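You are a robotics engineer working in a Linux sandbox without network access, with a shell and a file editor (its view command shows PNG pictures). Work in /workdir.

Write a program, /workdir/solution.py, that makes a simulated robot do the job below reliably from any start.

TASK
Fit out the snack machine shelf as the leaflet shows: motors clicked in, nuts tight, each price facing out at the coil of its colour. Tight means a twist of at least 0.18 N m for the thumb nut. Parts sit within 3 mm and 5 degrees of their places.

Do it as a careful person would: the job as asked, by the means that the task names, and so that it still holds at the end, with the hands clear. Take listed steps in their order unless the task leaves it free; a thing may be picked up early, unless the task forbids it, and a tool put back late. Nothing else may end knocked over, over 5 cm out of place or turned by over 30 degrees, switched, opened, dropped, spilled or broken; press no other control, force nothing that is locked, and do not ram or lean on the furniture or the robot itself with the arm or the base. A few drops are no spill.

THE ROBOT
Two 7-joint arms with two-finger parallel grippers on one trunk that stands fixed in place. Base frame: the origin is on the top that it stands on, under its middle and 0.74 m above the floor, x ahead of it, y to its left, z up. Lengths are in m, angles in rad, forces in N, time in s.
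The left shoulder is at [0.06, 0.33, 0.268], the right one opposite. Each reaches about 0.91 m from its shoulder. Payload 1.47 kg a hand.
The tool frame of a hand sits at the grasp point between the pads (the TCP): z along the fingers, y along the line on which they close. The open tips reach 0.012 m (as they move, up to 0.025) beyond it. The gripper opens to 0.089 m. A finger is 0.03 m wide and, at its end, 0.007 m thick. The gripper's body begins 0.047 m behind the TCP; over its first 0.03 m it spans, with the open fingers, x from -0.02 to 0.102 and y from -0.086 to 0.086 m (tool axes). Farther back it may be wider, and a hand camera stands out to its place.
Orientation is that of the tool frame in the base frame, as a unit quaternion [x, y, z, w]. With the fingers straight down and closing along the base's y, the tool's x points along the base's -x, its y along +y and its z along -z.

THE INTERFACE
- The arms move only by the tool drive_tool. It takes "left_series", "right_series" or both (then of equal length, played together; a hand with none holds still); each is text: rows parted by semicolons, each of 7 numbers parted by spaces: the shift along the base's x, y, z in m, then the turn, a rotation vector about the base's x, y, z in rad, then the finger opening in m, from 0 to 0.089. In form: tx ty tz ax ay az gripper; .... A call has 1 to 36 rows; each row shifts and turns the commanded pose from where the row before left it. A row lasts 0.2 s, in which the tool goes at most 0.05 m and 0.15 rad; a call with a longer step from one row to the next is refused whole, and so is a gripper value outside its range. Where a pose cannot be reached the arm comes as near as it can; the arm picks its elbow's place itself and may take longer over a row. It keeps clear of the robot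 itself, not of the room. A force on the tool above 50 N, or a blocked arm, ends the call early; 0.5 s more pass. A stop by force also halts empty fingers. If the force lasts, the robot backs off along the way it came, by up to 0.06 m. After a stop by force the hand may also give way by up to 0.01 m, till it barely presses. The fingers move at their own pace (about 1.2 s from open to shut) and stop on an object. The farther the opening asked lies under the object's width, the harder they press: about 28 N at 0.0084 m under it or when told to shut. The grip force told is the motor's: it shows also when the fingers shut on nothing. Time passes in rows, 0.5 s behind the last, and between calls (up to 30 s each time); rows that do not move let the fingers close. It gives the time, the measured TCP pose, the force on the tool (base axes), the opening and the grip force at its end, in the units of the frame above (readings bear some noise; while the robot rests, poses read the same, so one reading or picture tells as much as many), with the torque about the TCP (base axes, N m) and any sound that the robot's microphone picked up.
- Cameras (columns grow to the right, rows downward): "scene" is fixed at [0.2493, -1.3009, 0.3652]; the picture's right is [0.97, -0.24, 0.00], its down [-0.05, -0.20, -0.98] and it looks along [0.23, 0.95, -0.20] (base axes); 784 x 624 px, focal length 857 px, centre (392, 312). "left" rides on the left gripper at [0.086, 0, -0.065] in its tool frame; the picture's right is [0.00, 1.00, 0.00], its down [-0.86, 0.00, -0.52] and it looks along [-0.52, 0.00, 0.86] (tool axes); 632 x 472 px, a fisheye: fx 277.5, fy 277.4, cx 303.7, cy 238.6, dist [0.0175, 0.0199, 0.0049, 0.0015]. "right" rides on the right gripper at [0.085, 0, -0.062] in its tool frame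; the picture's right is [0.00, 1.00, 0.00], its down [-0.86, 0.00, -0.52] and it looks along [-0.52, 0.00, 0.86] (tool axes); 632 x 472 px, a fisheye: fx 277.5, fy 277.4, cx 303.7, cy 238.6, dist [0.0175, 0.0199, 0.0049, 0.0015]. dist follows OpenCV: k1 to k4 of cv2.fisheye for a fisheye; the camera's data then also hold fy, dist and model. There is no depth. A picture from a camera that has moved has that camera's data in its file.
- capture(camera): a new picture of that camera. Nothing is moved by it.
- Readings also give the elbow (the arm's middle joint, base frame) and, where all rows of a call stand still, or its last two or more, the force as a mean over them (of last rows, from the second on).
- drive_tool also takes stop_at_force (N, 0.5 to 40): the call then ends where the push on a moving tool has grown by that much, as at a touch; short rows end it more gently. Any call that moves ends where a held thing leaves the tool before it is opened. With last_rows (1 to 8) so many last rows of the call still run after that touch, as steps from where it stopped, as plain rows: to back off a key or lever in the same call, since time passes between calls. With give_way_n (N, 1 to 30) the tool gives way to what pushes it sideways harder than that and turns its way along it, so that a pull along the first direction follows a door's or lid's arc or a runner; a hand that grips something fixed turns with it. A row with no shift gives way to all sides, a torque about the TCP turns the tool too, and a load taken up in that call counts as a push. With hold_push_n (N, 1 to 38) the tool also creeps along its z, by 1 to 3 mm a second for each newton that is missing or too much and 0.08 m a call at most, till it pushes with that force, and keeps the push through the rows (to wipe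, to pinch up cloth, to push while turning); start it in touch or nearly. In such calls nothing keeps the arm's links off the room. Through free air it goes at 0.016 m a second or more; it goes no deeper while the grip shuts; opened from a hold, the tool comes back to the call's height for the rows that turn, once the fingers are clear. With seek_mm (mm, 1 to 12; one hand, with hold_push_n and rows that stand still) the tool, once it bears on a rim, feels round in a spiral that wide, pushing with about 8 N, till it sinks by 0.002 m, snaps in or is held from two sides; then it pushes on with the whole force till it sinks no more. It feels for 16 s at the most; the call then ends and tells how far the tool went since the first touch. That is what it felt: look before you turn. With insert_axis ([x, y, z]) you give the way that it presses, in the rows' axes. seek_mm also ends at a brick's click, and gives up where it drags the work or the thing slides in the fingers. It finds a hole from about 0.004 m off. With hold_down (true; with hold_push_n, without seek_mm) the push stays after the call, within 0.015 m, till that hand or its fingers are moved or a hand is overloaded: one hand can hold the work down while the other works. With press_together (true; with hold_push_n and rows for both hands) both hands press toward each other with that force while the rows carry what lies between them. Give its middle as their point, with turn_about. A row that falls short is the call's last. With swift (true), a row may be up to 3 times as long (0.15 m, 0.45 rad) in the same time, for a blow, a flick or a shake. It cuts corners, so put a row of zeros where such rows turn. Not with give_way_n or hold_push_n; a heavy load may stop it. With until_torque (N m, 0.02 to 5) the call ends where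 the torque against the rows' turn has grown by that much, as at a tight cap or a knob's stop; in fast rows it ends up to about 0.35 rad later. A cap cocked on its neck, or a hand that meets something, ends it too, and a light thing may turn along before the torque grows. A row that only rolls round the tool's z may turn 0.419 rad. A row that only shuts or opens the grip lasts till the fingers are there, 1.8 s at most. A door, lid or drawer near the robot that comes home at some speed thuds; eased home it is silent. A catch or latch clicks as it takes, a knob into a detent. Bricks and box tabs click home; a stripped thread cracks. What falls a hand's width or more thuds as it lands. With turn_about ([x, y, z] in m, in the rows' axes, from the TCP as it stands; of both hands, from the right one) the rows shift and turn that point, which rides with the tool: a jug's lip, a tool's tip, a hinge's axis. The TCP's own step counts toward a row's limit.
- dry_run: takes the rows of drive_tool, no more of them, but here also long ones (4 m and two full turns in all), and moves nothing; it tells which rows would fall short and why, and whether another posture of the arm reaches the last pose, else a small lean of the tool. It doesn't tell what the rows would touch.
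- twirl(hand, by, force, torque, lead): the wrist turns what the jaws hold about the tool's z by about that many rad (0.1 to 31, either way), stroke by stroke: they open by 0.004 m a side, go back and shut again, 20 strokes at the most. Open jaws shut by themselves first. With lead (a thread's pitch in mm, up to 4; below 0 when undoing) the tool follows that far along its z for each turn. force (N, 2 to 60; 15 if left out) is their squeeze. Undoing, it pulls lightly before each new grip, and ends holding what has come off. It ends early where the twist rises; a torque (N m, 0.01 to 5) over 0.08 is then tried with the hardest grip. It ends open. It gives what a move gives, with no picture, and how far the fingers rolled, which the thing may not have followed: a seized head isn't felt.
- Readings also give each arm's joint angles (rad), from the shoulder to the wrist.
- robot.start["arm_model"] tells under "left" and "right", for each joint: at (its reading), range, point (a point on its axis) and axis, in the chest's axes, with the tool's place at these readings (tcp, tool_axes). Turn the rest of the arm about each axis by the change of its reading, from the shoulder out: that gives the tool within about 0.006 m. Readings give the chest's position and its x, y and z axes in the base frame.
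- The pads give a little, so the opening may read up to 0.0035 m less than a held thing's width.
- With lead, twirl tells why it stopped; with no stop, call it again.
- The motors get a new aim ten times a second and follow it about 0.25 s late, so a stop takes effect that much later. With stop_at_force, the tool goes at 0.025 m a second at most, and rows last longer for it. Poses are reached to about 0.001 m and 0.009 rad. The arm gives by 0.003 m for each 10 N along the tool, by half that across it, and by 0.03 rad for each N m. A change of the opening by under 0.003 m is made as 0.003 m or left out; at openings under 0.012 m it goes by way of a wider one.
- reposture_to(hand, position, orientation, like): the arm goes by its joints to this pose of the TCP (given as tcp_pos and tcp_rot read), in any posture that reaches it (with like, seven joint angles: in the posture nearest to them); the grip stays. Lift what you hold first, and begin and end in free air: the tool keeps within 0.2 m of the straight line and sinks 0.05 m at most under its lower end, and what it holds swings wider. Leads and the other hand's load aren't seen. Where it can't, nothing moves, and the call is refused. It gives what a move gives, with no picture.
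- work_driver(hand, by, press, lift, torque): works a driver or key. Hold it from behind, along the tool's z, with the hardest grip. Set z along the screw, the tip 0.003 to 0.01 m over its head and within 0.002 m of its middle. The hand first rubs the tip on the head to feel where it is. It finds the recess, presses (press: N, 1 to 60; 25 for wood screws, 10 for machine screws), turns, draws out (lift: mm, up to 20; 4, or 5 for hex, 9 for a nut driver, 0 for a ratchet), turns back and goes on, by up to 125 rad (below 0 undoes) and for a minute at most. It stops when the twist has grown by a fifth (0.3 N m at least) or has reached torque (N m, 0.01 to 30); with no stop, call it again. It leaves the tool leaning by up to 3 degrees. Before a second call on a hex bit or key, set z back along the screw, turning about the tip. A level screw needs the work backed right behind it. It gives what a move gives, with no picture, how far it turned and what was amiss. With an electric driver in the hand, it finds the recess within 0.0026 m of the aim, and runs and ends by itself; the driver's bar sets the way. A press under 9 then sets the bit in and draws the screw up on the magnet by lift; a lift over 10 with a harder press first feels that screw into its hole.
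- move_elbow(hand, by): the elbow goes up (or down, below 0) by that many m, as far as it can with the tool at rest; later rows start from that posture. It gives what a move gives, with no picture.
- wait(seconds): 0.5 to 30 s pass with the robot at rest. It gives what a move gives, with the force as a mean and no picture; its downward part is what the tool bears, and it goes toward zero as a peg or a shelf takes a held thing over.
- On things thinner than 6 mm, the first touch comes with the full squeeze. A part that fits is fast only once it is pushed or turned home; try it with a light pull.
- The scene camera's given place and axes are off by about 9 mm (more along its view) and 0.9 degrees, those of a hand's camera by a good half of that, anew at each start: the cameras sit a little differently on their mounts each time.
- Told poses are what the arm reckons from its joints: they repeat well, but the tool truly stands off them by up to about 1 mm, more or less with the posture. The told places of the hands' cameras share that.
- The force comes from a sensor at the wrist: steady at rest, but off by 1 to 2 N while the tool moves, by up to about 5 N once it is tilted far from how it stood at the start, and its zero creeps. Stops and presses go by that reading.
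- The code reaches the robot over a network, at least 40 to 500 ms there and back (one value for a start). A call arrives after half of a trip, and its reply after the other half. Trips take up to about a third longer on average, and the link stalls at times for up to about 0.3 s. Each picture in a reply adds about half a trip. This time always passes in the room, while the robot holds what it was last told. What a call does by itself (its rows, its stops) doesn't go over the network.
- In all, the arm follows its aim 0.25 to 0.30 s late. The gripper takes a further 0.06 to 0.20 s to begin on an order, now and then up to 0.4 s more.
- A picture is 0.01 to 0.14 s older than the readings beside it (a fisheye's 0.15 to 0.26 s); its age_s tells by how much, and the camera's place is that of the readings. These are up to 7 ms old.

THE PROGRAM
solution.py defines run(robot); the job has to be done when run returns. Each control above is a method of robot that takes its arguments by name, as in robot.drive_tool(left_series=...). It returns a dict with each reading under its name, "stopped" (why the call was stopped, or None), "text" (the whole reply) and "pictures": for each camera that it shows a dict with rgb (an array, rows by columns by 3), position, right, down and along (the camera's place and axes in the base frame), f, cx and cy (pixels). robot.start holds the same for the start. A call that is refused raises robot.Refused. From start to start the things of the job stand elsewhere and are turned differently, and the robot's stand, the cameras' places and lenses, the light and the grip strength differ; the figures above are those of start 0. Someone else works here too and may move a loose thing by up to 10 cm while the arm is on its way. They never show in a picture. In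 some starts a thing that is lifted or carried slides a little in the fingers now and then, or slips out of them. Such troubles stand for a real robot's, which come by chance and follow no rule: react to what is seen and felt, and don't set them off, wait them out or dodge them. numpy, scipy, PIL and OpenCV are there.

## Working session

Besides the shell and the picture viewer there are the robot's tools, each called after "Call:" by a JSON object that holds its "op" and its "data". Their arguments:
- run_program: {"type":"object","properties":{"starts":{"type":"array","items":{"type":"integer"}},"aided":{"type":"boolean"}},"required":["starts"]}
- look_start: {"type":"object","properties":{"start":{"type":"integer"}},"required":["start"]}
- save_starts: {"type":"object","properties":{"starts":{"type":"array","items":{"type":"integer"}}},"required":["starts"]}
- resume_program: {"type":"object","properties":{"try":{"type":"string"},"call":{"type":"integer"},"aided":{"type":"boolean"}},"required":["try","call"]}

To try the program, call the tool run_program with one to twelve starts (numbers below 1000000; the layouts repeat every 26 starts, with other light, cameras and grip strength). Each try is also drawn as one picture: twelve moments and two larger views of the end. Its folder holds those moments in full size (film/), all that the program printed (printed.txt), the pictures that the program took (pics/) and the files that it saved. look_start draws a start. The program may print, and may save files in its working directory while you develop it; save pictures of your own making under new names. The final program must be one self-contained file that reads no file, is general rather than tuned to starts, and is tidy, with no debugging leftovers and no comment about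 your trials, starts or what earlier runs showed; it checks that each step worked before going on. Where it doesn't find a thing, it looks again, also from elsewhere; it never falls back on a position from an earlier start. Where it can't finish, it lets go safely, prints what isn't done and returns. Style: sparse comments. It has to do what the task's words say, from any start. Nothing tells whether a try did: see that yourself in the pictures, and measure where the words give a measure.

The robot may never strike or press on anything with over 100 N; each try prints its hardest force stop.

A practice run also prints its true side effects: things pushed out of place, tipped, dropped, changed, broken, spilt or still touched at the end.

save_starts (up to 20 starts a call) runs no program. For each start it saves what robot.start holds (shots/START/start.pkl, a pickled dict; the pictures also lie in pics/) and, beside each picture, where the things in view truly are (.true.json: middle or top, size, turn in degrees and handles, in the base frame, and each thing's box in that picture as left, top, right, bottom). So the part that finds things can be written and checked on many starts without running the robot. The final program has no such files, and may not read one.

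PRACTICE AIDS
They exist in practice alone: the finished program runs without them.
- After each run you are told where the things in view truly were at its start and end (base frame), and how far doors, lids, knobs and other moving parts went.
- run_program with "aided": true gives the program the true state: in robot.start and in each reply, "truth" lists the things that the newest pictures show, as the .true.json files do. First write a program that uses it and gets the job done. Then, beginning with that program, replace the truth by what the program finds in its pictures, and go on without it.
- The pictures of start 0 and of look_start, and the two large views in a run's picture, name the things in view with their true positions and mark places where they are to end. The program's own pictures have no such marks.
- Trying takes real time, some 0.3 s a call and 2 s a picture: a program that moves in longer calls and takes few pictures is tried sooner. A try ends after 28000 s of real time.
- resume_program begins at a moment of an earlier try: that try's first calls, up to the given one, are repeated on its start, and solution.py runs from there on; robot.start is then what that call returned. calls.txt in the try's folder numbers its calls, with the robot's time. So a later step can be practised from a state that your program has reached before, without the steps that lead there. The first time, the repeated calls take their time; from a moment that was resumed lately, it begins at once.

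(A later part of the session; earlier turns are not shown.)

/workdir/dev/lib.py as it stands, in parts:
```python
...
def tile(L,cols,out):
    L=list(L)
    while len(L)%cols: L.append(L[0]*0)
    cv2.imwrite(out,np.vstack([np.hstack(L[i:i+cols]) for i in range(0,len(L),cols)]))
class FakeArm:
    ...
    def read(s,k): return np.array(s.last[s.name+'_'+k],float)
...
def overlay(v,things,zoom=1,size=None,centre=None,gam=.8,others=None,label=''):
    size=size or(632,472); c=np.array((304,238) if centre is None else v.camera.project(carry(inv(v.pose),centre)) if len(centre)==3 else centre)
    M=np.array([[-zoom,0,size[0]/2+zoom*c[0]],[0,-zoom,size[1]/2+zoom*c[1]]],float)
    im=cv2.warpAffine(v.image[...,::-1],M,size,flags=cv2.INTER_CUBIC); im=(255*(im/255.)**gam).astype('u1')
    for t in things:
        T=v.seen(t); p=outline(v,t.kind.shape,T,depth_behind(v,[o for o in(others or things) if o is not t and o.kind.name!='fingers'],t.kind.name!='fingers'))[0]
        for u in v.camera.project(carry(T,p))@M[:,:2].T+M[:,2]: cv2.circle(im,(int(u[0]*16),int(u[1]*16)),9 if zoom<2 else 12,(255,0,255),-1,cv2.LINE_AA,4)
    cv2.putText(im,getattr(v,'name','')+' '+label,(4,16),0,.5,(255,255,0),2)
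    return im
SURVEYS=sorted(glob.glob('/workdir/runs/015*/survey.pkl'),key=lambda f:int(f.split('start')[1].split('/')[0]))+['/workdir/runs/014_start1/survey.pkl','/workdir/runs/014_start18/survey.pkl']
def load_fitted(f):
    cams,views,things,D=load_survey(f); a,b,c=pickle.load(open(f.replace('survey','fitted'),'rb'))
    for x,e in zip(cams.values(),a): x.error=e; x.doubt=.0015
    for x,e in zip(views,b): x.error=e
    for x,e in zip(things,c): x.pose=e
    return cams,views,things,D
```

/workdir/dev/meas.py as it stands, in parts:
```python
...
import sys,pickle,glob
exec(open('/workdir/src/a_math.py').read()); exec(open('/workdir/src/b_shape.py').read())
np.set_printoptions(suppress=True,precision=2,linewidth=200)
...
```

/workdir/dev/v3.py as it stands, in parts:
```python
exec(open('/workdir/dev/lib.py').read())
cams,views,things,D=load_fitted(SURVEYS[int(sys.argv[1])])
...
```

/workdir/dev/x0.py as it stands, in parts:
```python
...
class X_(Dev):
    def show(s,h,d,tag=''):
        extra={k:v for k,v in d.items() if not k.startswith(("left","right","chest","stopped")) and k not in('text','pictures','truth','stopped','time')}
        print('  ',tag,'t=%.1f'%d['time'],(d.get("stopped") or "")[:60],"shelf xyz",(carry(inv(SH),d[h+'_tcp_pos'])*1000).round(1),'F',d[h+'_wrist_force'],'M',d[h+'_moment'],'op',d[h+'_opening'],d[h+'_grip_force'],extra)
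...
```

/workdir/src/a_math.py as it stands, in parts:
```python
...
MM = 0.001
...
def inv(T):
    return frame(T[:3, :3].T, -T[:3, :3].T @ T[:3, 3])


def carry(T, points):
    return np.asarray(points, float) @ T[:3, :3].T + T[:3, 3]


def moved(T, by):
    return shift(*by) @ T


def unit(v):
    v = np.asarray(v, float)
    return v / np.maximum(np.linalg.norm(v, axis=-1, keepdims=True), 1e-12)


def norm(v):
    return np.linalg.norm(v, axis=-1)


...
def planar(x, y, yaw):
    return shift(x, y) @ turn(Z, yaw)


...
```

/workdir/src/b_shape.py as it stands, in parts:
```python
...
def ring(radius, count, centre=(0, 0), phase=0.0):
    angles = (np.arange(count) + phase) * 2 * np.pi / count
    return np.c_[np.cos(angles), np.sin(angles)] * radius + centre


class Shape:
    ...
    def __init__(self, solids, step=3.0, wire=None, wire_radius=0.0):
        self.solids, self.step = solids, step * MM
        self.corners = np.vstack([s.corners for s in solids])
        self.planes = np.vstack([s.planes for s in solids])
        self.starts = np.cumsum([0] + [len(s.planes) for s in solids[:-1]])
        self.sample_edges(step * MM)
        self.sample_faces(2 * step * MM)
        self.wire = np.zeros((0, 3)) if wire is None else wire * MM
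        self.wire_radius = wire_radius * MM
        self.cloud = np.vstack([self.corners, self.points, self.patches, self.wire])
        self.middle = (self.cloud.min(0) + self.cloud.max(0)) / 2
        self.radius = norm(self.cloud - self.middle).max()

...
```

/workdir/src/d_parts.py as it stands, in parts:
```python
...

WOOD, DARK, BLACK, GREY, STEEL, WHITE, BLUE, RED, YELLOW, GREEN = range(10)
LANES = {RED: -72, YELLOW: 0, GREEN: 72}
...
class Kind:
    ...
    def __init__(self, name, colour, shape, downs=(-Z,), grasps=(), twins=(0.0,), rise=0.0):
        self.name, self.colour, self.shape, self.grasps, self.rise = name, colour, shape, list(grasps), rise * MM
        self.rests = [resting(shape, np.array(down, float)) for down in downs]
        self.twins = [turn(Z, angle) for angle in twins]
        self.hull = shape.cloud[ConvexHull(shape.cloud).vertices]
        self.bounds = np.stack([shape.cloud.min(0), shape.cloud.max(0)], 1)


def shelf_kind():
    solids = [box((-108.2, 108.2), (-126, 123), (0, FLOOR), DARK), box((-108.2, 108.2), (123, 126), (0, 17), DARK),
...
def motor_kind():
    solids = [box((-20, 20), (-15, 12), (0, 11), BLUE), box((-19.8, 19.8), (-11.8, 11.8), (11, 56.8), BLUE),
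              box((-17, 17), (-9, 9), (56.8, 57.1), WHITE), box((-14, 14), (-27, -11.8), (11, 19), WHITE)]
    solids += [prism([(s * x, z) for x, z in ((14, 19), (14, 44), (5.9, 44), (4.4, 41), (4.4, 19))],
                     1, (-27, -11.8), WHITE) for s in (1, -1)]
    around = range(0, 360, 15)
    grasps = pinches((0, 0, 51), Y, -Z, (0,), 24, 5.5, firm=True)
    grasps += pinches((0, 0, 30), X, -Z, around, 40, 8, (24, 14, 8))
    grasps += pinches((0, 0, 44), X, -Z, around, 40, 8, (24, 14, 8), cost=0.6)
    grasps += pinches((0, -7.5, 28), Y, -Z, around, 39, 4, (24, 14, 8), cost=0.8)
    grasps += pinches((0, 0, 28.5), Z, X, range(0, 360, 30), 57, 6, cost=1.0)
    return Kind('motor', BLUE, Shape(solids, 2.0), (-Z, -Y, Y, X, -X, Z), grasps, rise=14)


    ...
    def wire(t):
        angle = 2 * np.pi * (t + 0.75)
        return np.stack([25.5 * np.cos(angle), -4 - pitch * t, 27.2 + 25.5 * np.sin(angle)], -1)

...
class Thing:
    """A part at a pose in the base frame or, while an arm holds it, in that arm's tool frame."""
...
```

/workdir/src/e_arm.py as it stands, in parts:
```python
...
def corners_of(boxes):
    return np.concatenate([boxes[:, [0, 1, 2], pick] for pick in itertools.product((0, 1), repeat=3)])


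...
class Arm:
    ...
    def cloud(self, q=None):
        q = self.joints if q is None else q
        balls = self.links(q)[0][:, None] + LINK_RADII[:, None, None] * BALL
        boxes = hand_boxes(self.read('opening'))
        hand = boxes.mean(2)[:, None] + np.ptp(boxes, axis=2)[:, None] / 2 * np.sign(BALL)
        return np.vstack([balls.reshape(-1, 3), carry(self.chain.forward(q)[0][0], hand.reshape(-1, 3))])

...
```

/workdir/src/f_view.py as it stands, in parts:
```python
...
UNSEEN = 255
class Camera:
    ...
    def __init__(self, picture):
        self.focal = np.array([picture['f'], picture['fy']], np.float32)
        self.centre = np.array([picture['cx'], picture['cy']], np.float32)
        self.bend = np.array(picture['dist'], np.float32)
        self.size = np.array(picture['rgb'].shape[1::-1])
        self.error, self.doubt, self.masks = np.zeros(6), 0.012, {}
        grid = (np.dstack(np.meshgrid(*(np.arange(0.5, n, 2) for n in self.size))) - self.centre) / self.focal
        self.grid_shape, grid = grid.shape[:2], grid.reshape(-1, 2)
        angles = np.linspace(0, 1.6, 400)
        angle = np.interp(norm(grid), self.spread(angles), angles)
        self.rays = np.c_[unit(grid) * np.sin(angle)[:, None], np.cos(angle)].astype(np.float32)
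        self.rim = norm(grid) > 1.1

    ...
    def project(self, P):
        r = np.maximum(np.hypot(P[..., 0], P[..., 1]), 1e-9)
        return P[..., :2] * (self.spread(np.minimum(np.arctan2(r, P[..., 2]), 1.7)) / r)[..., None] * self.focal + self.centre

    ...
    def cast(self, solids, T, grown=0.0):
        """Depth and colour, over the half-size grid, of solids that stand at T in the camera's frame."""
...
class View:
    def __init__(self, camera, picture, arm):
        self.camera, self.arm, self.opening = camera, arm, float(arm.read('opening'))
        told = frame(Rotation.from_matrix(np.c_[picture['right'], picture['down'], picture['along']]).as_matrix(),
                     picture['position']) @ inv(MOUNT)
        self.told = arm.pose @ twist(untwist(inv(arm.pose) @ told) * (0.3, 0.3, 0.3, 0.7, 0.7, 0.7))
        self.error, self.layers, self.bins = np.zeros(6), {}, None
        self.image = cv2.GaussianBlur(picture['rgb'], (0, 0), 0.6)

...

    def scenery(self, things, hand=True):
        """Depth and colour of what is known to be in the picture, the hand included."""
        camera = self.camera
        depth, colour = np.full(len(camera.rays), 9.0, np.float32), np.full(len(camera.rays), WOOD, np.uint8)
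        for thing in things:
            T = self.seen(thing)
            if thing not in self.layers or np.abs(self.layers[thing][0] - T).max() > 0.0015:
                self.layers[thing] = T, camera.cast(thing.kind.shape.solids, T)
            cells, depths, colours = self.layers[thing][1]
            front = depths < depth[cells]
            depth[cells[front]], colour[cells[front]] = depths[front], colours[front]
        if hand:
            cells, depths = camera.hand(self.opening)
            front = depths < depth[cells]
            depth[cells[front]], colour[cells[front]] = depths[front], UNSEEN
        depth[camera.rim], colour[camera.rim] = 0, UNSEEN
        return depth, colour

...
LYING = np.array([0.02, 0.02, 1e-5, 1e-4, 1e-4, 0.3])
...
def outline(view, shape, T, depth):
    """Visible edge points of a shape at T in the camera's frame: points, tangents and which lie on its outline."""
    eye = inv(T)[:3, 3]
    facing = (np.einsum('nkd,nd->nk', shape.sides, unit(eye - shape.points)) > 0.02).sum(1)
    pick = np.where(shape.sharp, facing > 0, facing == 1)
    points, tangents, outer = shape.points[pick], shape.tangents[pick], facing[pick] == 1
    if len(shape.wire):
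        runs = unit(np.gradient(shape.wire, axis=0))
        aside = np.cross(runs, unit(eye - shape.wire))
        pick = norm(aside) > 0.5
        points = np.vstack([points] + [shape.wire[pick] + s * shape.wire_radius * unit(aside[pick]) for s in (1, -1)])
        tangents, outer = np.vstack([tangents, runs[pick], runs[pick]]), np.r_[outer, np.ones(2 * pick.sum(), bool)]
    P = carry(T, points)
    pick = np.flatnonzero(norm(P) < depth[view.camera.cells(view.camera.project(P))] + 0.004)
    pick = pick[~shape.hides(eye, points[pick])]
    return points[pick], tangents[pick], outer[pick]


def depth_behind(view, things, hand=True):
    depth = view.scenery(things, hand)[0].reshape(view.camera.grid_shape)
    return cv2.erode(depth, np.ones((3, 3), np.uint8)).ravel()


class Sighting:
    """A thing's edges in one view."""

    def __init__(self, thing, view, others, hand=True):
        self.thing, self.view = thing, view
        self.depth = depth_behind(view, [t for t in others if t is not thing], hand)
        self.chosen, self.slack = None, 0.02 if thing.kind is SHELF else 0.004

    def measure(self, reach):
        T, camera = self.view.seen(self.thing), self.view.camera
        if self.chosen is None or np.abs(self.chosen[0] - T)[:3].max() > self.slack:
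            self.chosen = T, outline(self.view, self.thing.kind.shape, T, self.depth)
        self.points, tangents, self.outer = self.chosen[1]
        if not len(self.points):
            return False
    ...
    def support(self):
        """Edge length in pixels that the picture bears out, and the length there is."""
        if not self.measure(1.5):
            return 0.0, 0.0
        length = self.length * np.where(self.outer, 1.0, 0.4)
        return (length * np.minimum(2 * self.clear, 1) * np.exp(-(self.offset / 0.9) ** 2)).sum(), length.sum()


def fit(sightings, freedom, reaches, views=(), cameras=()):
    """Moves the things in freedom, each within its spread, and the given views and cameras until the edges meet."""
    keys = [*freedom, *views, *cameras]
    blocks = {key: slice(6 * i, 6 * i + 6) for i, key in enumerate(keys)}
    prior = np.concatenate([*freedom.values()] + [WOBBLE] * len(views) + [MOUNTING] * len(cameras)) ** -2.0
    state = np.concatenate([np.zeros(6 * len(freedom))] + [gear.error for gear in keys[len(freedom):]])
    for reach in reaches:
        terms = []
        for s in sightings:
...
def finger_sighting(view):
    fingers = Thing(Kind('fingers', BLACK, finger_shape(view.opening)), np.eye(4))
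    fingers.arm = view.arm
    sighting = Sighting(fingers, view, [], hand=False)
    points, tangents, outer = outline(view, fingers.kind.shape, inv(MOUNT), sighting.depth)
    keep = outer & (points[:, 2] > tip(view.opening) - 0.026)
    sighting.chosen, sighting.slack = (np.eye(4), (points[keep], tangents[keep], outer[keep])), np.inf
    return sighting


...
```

```bash
cd /workdir && export OMP_NUM_THREADS=1 && sed -i 's/^WOOD, DARK, BLACK, GREY, STEEL, WHITE, BLUE, RED, YELLOW, GREEN = range(10)/WOOD, DARK, BLACK, GREY, STEEL, WHITE, IVORY, BLUE, RED, YELLOW, GREEN = range(11)/; s/box((-14, 14), (-27, -11.8), (11, 19), WHITE)/box((-14, 14), (-27, -11.8), (11, 19), IVORY)/; s/1, (-27, -11.8), WHITE) for s/1, (-27, -11.8), IVORY) for s/' src/d_parts.py && cat > src/g_find.py <<'E'


# ---------------------------------------------------------------- finding things

# Per colour, against the table's: warmth, its rise with shade, its spread, greenness, its spread, range of lightness.
PALETTE = np.array([
    (0.0, 0.28, 0.035, 0.002, 0.012, -0.3, 0.15), (-0.27, 0.04, 0.03, -0.03, 0.01, -1.9, -0.35),
    (-0.2, 0.03, 0.035, -0.03, 0.01, -2.2, -1.0), (-0.065, 0.07, 0.035, -0.01, 0.012, -0.7, -0.05),
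    (-0.23, 0.13, 0.04, -0.02, 0.014, -0.5, 0.15), (-0.17, 0.15, 0.05, -0.02, 0.014, -0.5, 0.25),
    (0.0, 0.2, 0.06, 0.01, 0.014, -1.0, 0.1), (-0.95, 0.2, 0.13, -0.115, 0.02, -1.4, -0.2),
    (0.85, 0.0, 0.11, -0.36, 0.05, -1.4, -0.4), (1.0, 0.0, 0.13, 0.36, 0.06, -1.1, -0.2),
    (-0.03, 0.0, 0.1, 0.46, 0.08, -1.5, -0.4)], np.float32)


def tints(pixels, wood):
    """How well each pixel matches each colour, as a log likelihood."""
    r, g, b = np.log((pixels + 10) / (wood + 10)).astype(np.float32).T[:, :, None]
    warm, rise, warm_spread, green, green_spread, low, high = PALETTE.T
    light = (r + g + b) / 3
    blur = 1 + np.clip(-light, 0, 1.2)
    off = (((r - b - warm + rise * np.maximum(light, -1.2)) / (warm_spread * blur)) ** 2
           + ((g - (r + b) / 2 - green) / (green_spread * blur)) ** 2
           + ((light - np.clip(light, low, high)) / 0.25) ** 2)
    return -4 * np.log1p(off / 5) - 0.5 * np.log(warm_spread * green_spread * (high - low + 0.5))


def grain(image):
    """The strength and direction of edges as the cosine and sine of twice their angle, on the half-size grid."""
    gx, gy = (cv2.Sobel(image, cv2.CV_32F, *order, scale=0.25) for order in ((1, 0), (0, 1)))
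    xx, yy, xy = (gx * gx).sum(2), (gy * gy).sum(2), (gx * gy).sum(2)
    field = np.dstack([xx - yy, 2 * xy]) / (xx + yy + 250)[..., None]
    return cv2.resize(field, None, fx=0.5, fy=0.5, interpolation=cv2.INTER_AREA)


def ground(view, height=0.0):
    """Where each ray of a view meets a level plane."""
    T = view.pose
    rays = view.camera.rays @ T[:3, :3].T
    return T[:2, 3] + rays[:, :2] * ((height - T[2, 3]) / np.minimum(rays[:, 2:], -0.01))


def develop(view, bare):
    """Reads a view's colours against those of the table, which may show in the bare cells."""
    pixels = cv2.resize(view.image, None, fx=0.5, fy=0.5, interpolation=cv2.INTER_AREA).reshape(-1, 3).astype(np.float32)
    r, g, b = np.log(pixels + 10).T
    wooden = bare & (pixels[:, 1] > 110) & (np.abs(r - b - 0.33) < 0.17) & (np.abs(g - (r + b) / 2 - 0.04) < 0.08)
    if wooden.sum() > 2500 or view.camera.wood is None:
        view.camera.wood = np.median(pixels[wooden if wooden.any() else bare], axis=0)
    view.tints, view.grain = tints(pixels, view.camera.wood).astype(np.float16), grain(view.image)


def table_sides(views):
    """The four sides of the table top, each as an outward normal and its distance from the origin."""
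    xs, ys = np.arange(-0.6, 1.5, 0.01), np.arange(-1.5, 1.2, 0.01)
    points = np.dstack(np.meshgrid(xs, ys, 0.0)).reshape(-1, 3)
    votes = np.zeros(len(points))
    for view in views:
        P = carry(inv(view.pose), points)
        cells = view.camera.cells(view.camera.project(P))
        odds = view.tints[cells].astype(np.float32)
        seen = view.scenery([])[1][cells] != UNSEEN
        votes += seen * np.tanh(odds[:, WOOD] - np.delete(odds, [WOOD, IVORY], 1).max(1)) / norm(P) ** 3
    top = cv2.morphologyEx((votes > 0.3).reshape(len(ys), -1).astype(np.uint8), cv2.MORPH_OPEN, np.ones((3, 3)))
    _, labels, stats, _ = cv2.connectedComponentsWithStats(top)
    top = points[labels.ravel() == 1 + stats[1:, 4].argmax(), :2]
    options = []
    for angle in np.radians(np.arange(0, 90, 0.5)):
        normals = ring(1, 4, phase=angle / (np.pi / 2))
        options.append(np.c_[normals, np.percentile(top @ normals.T, 99.5, axis=0)])
    return min(options, key=lambda s: (s[0, 2] + s[2, 2]) * (s[1, 2] + s[3, 2]))


def within(sides, points, margin=0.0):
    return (points[..., :2] @ sides[:, :2].T < sides[:, 2] - margin).all(-1)


def nudged(poses, centre, steps):
    """Poses shifted and turned, each about its own copy of a point."""
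    turns = Rotation.from_rotvec(steps[:, 3:]).as_matrix()
    arms, out = poses[:, :3, :3] @ centre, poses.copy()
    out[:, :3, :3] = turns @ poses[:, :3, :3]
    out[:, :3, 3] += steps[:, :3] + arms - out[:, :3, :3] @ centre
    return out


def apart(kind, A, B):
    """How far two poses of a kind differ, as the largest shift of its corners."""
    corners = corners_of(kind.bounds[None])
    return min(norm(carry(A, corners) - carry(B @ twin, corners)).max() for twin in kind.twins)


class Search:
    """Looks for one more thing in some views, given the others."""

    def __init__(self, views, others, sides, arm=None):
        self.views, self.others, self.sides, self.arm = views, others, sides, arm
        self.random, self.layers = np.random.default_rng(0), []
        for view in views:
            depth, colour = view.scenery(others)
            known = (colour != UNSEEN) & ((depth < 9) | within(sides, ground(view)))
            behind = np.take_along_axis(view.tints, np.where(known, colour, 0)[:, None].astype(int), 1)
            gain = np.tanh((view.tints - behind).astype(np.float32) / 3) * known[:, None]
            edges = [cv2.GaussianBlur(view.grain, (0, 0), blur).reshape(-1, 2) * blur for blur in (1.8, 0.8)]
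            self.layers.append((view, depth, gain, edges))

    def seeds(self, kind, heights, count, near=None):
        """Places where the kind's colour shows and is not yet accounted for."""
        step = kind.mark_size / 3
        low, high = ((-0.3, -1.0), (1.1, 0.6)) if near is None else (near[:2] - 0.16, near[:2] + 0.16)
        grid = np.stack(np.meshgrid(heights, *(np.arange(a, b, step) for a, b in zip(low, high)), indexing='ij'), -1)
        points = grid.reshape(-1, 3)[:, [1, 2, 0]]
        total, weight = np.zeros(len(points)), np.full(len(points), 3.0)
        for view, depth, gain, _ in self.layers:
            P = carry(inv(view.pose), points)
            cells = view.camera.cells(view.camera.project(P))
            trust = (norm(P) < depth[cells] + 0.004) / (norm(P) ** 2 + 0.05)
            total, weight = total + trust * gain[cells, kind.colour], weight + trust
        merit = np.where(within(self.sides, points), total / weight, -1).reshape(grid.shape[:3])
        merit = np.array([cv2.GaussianBlur(level, (0, 0), 1.3) for level in merit]).ravel()
        found = []
        while len(found) < count and merit.max() > (0.4 * found[0][1] if found else -0.3):
            found.append((points[merit.argmax()], merit.max()))
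            merit[norm(points - found[-1][0]) < 1.5 * kind.mark_size] = -1
        return [point for point, _ in found]

    def rough(self, kind, poses, fine):
        """A quick merit for many poses, blind to what a thing hides of itself."""
        shape, merit = kind.shape, np.zeros(len(poses))
        every, each = len(shape.patches) // 110 + 1, len(shape.points) // 110 + 1
        faces, colours = shape.patches[::every], shape.patch_colours[::every]
        lines = np.vstack([shape.points[::each], shape.wire[::2]])
        tangents = np.vstack([shape.tangents[::each], shape.wire_runs[::2]])
        points = np.vstack([faces, lines, lines + tangents * 2 * MM]).astype(np.float32)
        sides, sharp = shape.sides[::each], shape.sharp[::each]
        for view, depth, gain, edges in self.layers:
            T = ((inv(view.camera.mount) if self.arm else inv(view.pose)) @ poses).astype(np.float32)
            eye = -np.einsum('nd,ndk->nk', T[:, :3, 3], T[:, :3, :3])
            P = points @ T[:, :3, :3].transpose(0, 2, 1) + T[:, None, :3, 3]
            far, pixels = np.sqrt(np.einsum('nkd,nkd->nk', P, P)), view.camera.project(P)
            cells = view.camera.cells(pixels[:, :-len(lines)])
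            seen = far[:, :-len(lines)] < depth[cells] + 0.004
            a, b = len(faces), len(faces) + len(lines)
            facing = np.maximum(eye @ shape.patch_normals[::every].T - (faces * shape.patch_normals[::every]).sum(1), 0)
            area = facing / far[:, :a] ** 3 * every * (2 * shape.step * view.camera.focal[0]) ** 2
            turned = sum(eye @ n.T > (n * shape.points[::each]).sum(1) for n in (sides[:, 0], sides[:, 1]))
            length = np.c_[np.where(turned == 1, 1, 0.4 * (turned == 2) * sharp) * each * shape.step,
                           np.full((len(poses), len(shape.wire[::2])), 0.012)] / (2 * MM)
            u, v = np.moveaxis(pixels[:, b:] - pixels[:, a:b], -1, 0)
            field = edges[fine][cells[:, a:]]
            match = ((v * v - u * u) * field[..., 0] - 2 * u * v * field[..., 1]) / (np.hypot(u, v) + 1e-6)
            merit += (0.15 * (seen[:, :a] * area * gain[cells[:, :a], colours]).sum(1)
                      + (seen[:, a:] * length * match).sum(1)) * view.weight(kind, T)
        return merit

    def climb(self, kind, poses, spread, keep):
        """Random ascent from many poses; gives the best ones that differ from each other."""
        merit = self.rough(kind, poses, 0)
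        for count, scale, fine in ((90, 1, 0), (60, 0.8, 0), (40, 0.6, 0), (28, 0.4, 0), (20, 0.3, 1), (14, 0.2, 1),
                                   (10, 0.12, 1)):
            poses = self.distinct(kind, poses, merit, max(count, keep), kind.mark_size * 0.35)
            tries = max(10, 300 // len(poses))
            steps = self.random.normal(size=(len(poses), tries, 6)) * spread * scale
            steps[:, 0] = 0
            trials = nudged(np.repeat(poses, tries, 0), kind.mark, steps.reshape(-1, 6))
            merit = self.rough(kind, trials, fine).reshape(len(poses), tries)
            poses, merit = trials[np.arange(len(poses)) * tries + merit.argmax(1)], merit.max(1)
        return self.distinct(kind, poses, merit, keep, kind.mark_size * 0.35)

    @staticmethod
    def distinct(kind, poses, merit, count, spacing):
        marks = corners_of(kind.bounds[None])[[0, 3, 5, 6]] if len(kind.twins) < 3 else np.array([(0, 0, 0), (0, 0, 0.02)])
        marks = marks @ poses[:, :3, :3].transpose(0, 2, 1) + poses[:, None, :3, 3]
        chosen, merit = [], merit.copy()
        while len(chosen) < count and merit.max() > -np.inf:
            chosen.append(merit.argmax())
            merit[norm(marks - marks[chosen[-1]]).max(1) < spacing] = -np.inf
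        return poses[chosen]

    def judge(self, kind, pose, freedom, reaches=(3, 2, 1.5)):
        """Fits a thing to the edges; gives it with its merit and the share of its edges and colour that show."""
        thing = Thing(kind, pose)
        thing.arm = self.arm
        sightings = [Sighting(thing, view, depth) for view, depth, _, _ in self.layers]
        fit(sightings, {thing: freedom}, reaches)
        sums = np.zeros(4)
        for s, (view, depth, gain, _) in zip(sightings, self.layers):
            T = view.seen(thing)
            cells, depths, colours = view.camera.cast(kind.shape.solids, T)
            front = depths < depth[cells] + 0.002
            sums += np.r_[s.support(), 4 * gain[cells[front], colours[front]].sum(), 4 * front.sum()] * view.weight(kind, T)
        thing.merit = sums[0] - 0.3 * sums[1] + 0.15 * sums[2]
        thing.edge_share, thing.colour_share, thing.extent = sums[0] / (sums[1] + 8), sums[2] / (sums[3] + 30), sums[1]
        return thing

    def best(self, kind, poses, spread, freedom, keep=6):
        """The likeliest thing near any of the poses, and the likeliest that is posed quite differently."""
        things = [self.judge(kind, pose, freedom) for pose in self.climb(kind, np.array(poses), spread, keep)]
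        things.sort(key=lambda t: -t.merit)
        rivals = [t for t in things if apart(kind, t.pose, things[0].pose) > 0.012]
        things[0].lead = things[0].merit - (rivals[0].merit if rivals else 0)
        return things[0]

    def lying(self, kind, rests, near=None, seeds=4):
        """The likeliest thing of a kind that lies in one of the given ways."""
        heights = np.array([carry(rest, kind.mark)[2] for rest in rests])
        yaws = np.arange(0, 2 * np.pi / len(kind.twins), np.clip(0.012 / kind.shape.radius, 0.12, 0.3))
        poses = [planar(*seed[:2], yaw) @ moved(rest, carry(rest, kind.mark) * (-1, -1, 0))
                 for seed in self.seeds(kind, np.unique(np.round(heights, 2)), seeds, near) for yaw in yaws for rest in rests]
        if not poses:
            return None
        size = kind.mark_size
        return self.best(kind, poses, np.array([0.3 * size, 0.3 * size, 0, 0, 0, 0.7 * (yaws[1] - yaws[0])]), LYING)
E
python3 - <<'E'
import re
p='/workdir/src/f_view.py'; s=open(p).read()
s=s.replace("self.error, self.doubt, self.masks = np.zeros(6), 0.012, {}","self.error, self.doubt, self.masks, self.wood = np.zeros(6), 0.012, {}, None")
s=s.replace("self.error, self.layers, self.bins = np.zeros(6), {}, None","self.error, self.layers, self.tints, self.grain = np.zeros(6), {}, None, None")
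s=s.replace('''def depth_behind(view, things, hand=True):
    depth = view.scenery(things, hand)[0].reshape(view.camera.grid_shape)
    return cv2.erode(depth, np.ones((3, 3), np.uint8)).ravel()


''','')
s=s.replace('''    """A thing's edges in one view."""

    def __init__(self, thing, view, others, hand=True):
        self.thing, self.view = thing, view
        self.depth = depth_behind(view, [t for t in others if t is not thing], hand)
''','''    """A thing's edges in one view, as far as they lie before the depth of everything else."""

    def __init__(self, thing, view, depth):
        self.thing, self.view = thing, view
        self.depth = cv2.erode(depth.reshape(view.camera.grid_shape), np.ones((3, 3), np.uint8)).ravel()
''')
s=s.replace("sighting = Sighting(fingers, view, [], hand=False)","sighting = Sighting(fingers, view, view.scenery([], hand=False)[0])")
s=s.replace('''    def scenery(self''','''    @staticmethod
    def weight(kind, T):
        """Keeps a near view from drowning the others."""
        return norm(T[..., :3, :3] @ kind.mark + T[..., :3, 3]) / 0.3

    def scenery(self''')
s=s.replace('''def fit(sightings''','''def sight(thing, view, things):
    return Sighting(thing, view, view.scenery([t for t in things if t is not thing])[0])


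def fit(sightings''')
s=s.replace('''        runs = unit(np.gradient(shape.wire, axis=0))
''','''        runs = shape.wire_runs
''')
open(p,'w').write(s)
p='/workdir/src/b_shape.py'; s=open(p).read()
s=s.replace('''        self.wire_radius = wire_radius * MM
''','''        self.wire_runs = self.wire if wire is None else unit(np.gradient(wire, axis=0))
        self.wire_radius = wire_radius * MM
''')
open(p,'w').write(s)
p='/workdir/src/d_parts.py'; s=open(p).read()
s=s.replace('''        self.bounds = np.stack([shape.cloud.min(0), shape.cloud.max(0)], 1)
''','''        self.bounds = np.stack([shape.cloud.min(0), shape.cloud.max(0)], 1)
        marked = shape.patches[shape.patch_colours == colour]
        self.mark, self.mark_size = marked.mean(0), min(np.sort(np.ptp(marked, axis=0))[1] * 0.6, 0.08)
''')
open(p,'w').write(s)
p='/workdir/dev/lib.py'; s=open(p).read()
s=s.replace("depth_behind(v,[o for o in(others or things) if o is not t and o.kind.name!='fingers'],t.kind.name!='fingers'))[0]","v.scenery([o for o in(others or things) if o is not t and o.kind.name!='fingers'],t.kind.name!='fingers')[0])[0]")
open(p,'w').write(s)
E
cat > dev/v4.py <<'E'
exec(open('/workdir/dev/lib.py').read())
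COL=np.array([(120,170,210),(60,60,60),(0,0,0),(255,0,255),(255,255,0),(255,255,255),(120,170,210),(255,0,0),(0,0,255),(0,255,255),(0,200,0)],'u1')
L=[]
for f in SURVEYS[int(sys.argv[1])::4][:4]:
    cams,views,things,D=load_fitted(f); views=[v for v in views if v.name[1]=='s']
    for v in views:
        g=ground(v); develop(v,(v.scenery([])[1]!=UNSEEN)&(norm(g-(.35,-.25))<.5))
    sides=table_sides(views); print(f[-19:-11],sides.round(2).tolist())
    for i in(1,2,3,5,6):
        v=views[i]; im=COL[v.tints.argmax(1)]; im[~within(sides,ground(v))]//=2; L.append(im.reshape(*v.camera.grid_shape,3))
    for i in(1,2,3,5,6): L.append(cv2.resize(views[i].image[...,::-1],None,fx=.5,fy=.5,interpolation=cv2.INTER_AREA))
tile(L,5,'v/a.png')
E
python3 dev/v4.py 0
```

```text
5_start0 [[0.71, 0.71, 0.58], [-0.71, 0.71, -0.52], [-0.71, -0.71, 0.25], [0.71, -0.71, 1.09]]
5_start5 [[0.71, 0.71, 0.58], [-0.71, 0.71, 0.29], [-0.71, -0.71, 0.4], [0.71, -0.71, 1.1]]
5_start9 [[1.0, 0.0, 0.78], [0.0, 1.0, 0.39], [-1.0, 0.0, 0.05], [-0.0, -1.0, 0.99]]
4_start1 [[1.0, 0.0, 0.78], [0.0, 1.0, -0.2], [-1.0, 0.0, 0.05], [-0.0, -1.0, 0.79]]
```

View /workdir/v/a.png

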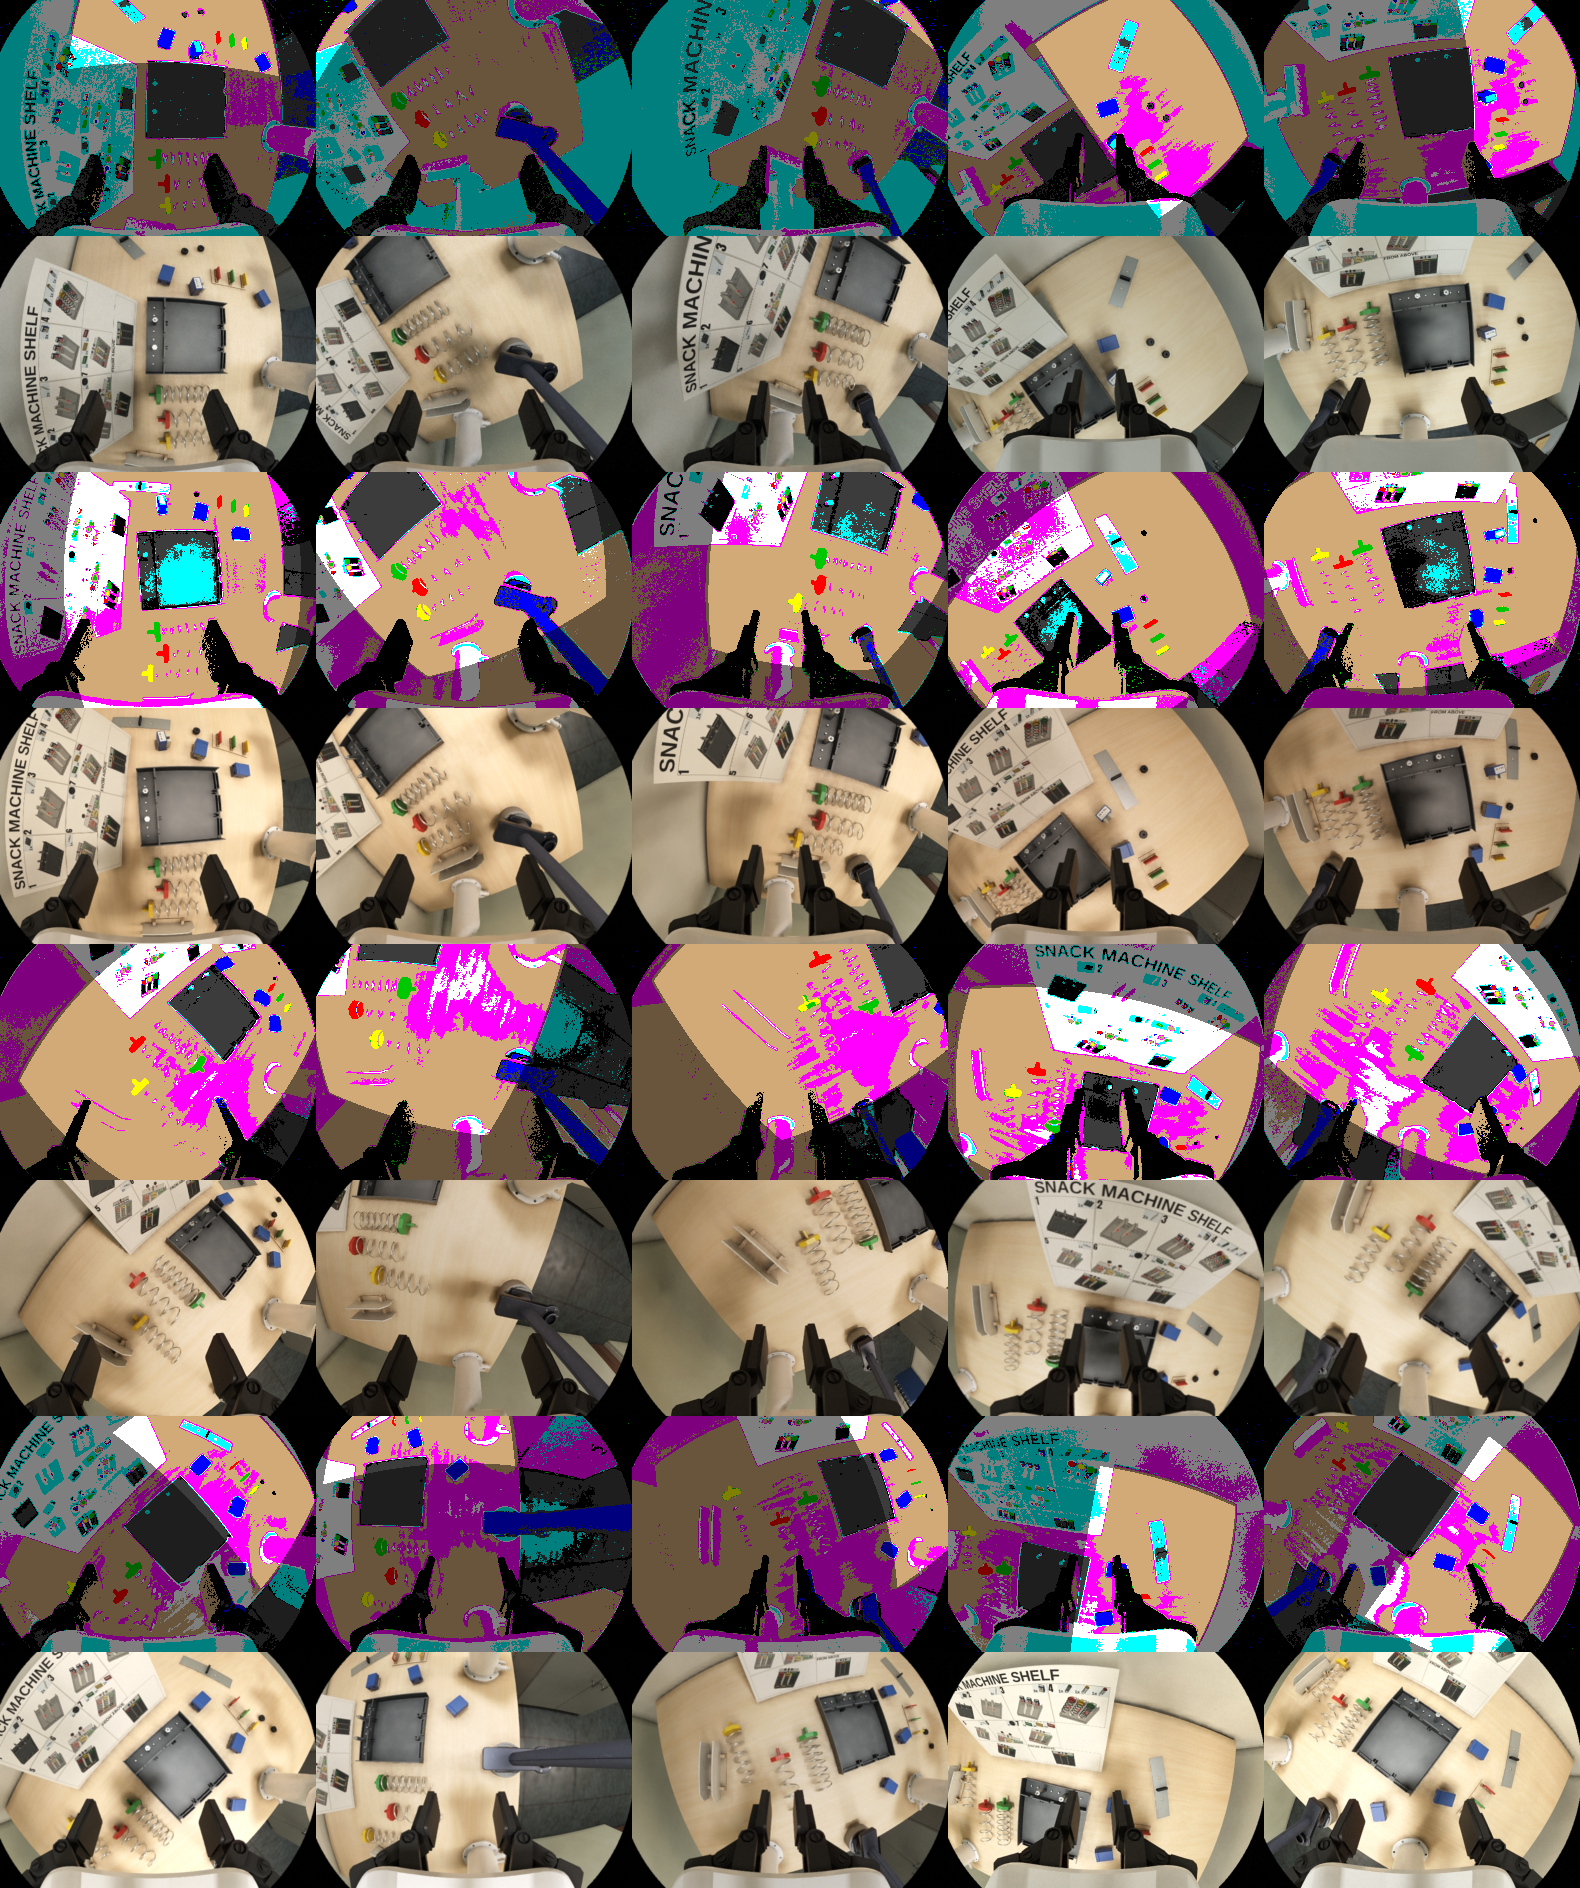

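```bash
cd /workdir && export OMP_NUM_THREADS=1 && cat > dev/v5.py <<'E'
exec(open('/workdir/dev/lib.py').read())
L=[]
xs, ys = np.arange(-0.4, 1.3, 0.005), np.arange(-1.3, 0.8, 0.005)
for f in SURVEYS[int(sys.argv[1])::3][:5]:
    cams,views,things,D=load_fitted(f); views=[v for v in views if v.name[1]=='s']
    for v in views:
        g=ground(v); develop(v,(v.scenery([])[1]!=UNSEEN)&(norm(g-(.35,-.25))<.5))
    pts=np.dstack(np.meshgrid(xs,ys,0.0)).reshape(-1,3); sh=(len(ys),len(xs)); votes=0; W=1e-3; F=0; rgb=0
    for v in views:
        P=carry(inv(v.pose),pts); px=v.camera.project(P); cells=v.camera.cells(px); dep,col=v.scenery([]); w=(col[cells]!=UNSEEN)/norm(P)**2
        o=v.tints[cells].astype('f4'); votes=votes+w*np.tanh((o[:,WOOD]-np.delete(o,[WOOD,IVORY,GREY],1).max(1))/2); W=W+w
        u=v.grain.reshape(-1,2)[cells]; th=np.arctan2(u[:,1],u[:,0])/2; dy,dx=[a.reshape(-1,2) for a in np.gradient(px.reshape(*sh,2),axis=(0,1))]
        n=np.c_[np.cos(th),np.sin(th)]; z=(dx*n).sum(1)+1j*(dy*n).sum(1); F=F+w*norm(u)*(z/(abs(z)+1e-9))**2
        rgb=rgb+w[:,None]*v.image[::2,::2].reshape(-1,3)[cells]
    F=(F/W).reshape(sh); votes=(votes/W).reshape(sh)
    L.append([(rgb/W[:,None]).reshape(*sh,3)[...,::-1].astype('u1'),cv2.cvtColor((128+127*votes).astype('u1'),cv2.COLOR_GRAY2BGR),cv2.cvtColor(np.dstack([(np.angle(F)/np.pi*90+90),np.full(sh,255),np.minimum(abs(F)*500,255)]).astype('u1'),cv2.COLOR_HSV2BGR)])
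tile([l[k][::-1] for k in range(3) for l in L],5,'v/a.png')
E
python3 dev/v5.py 0
```

```text
(no output)
```

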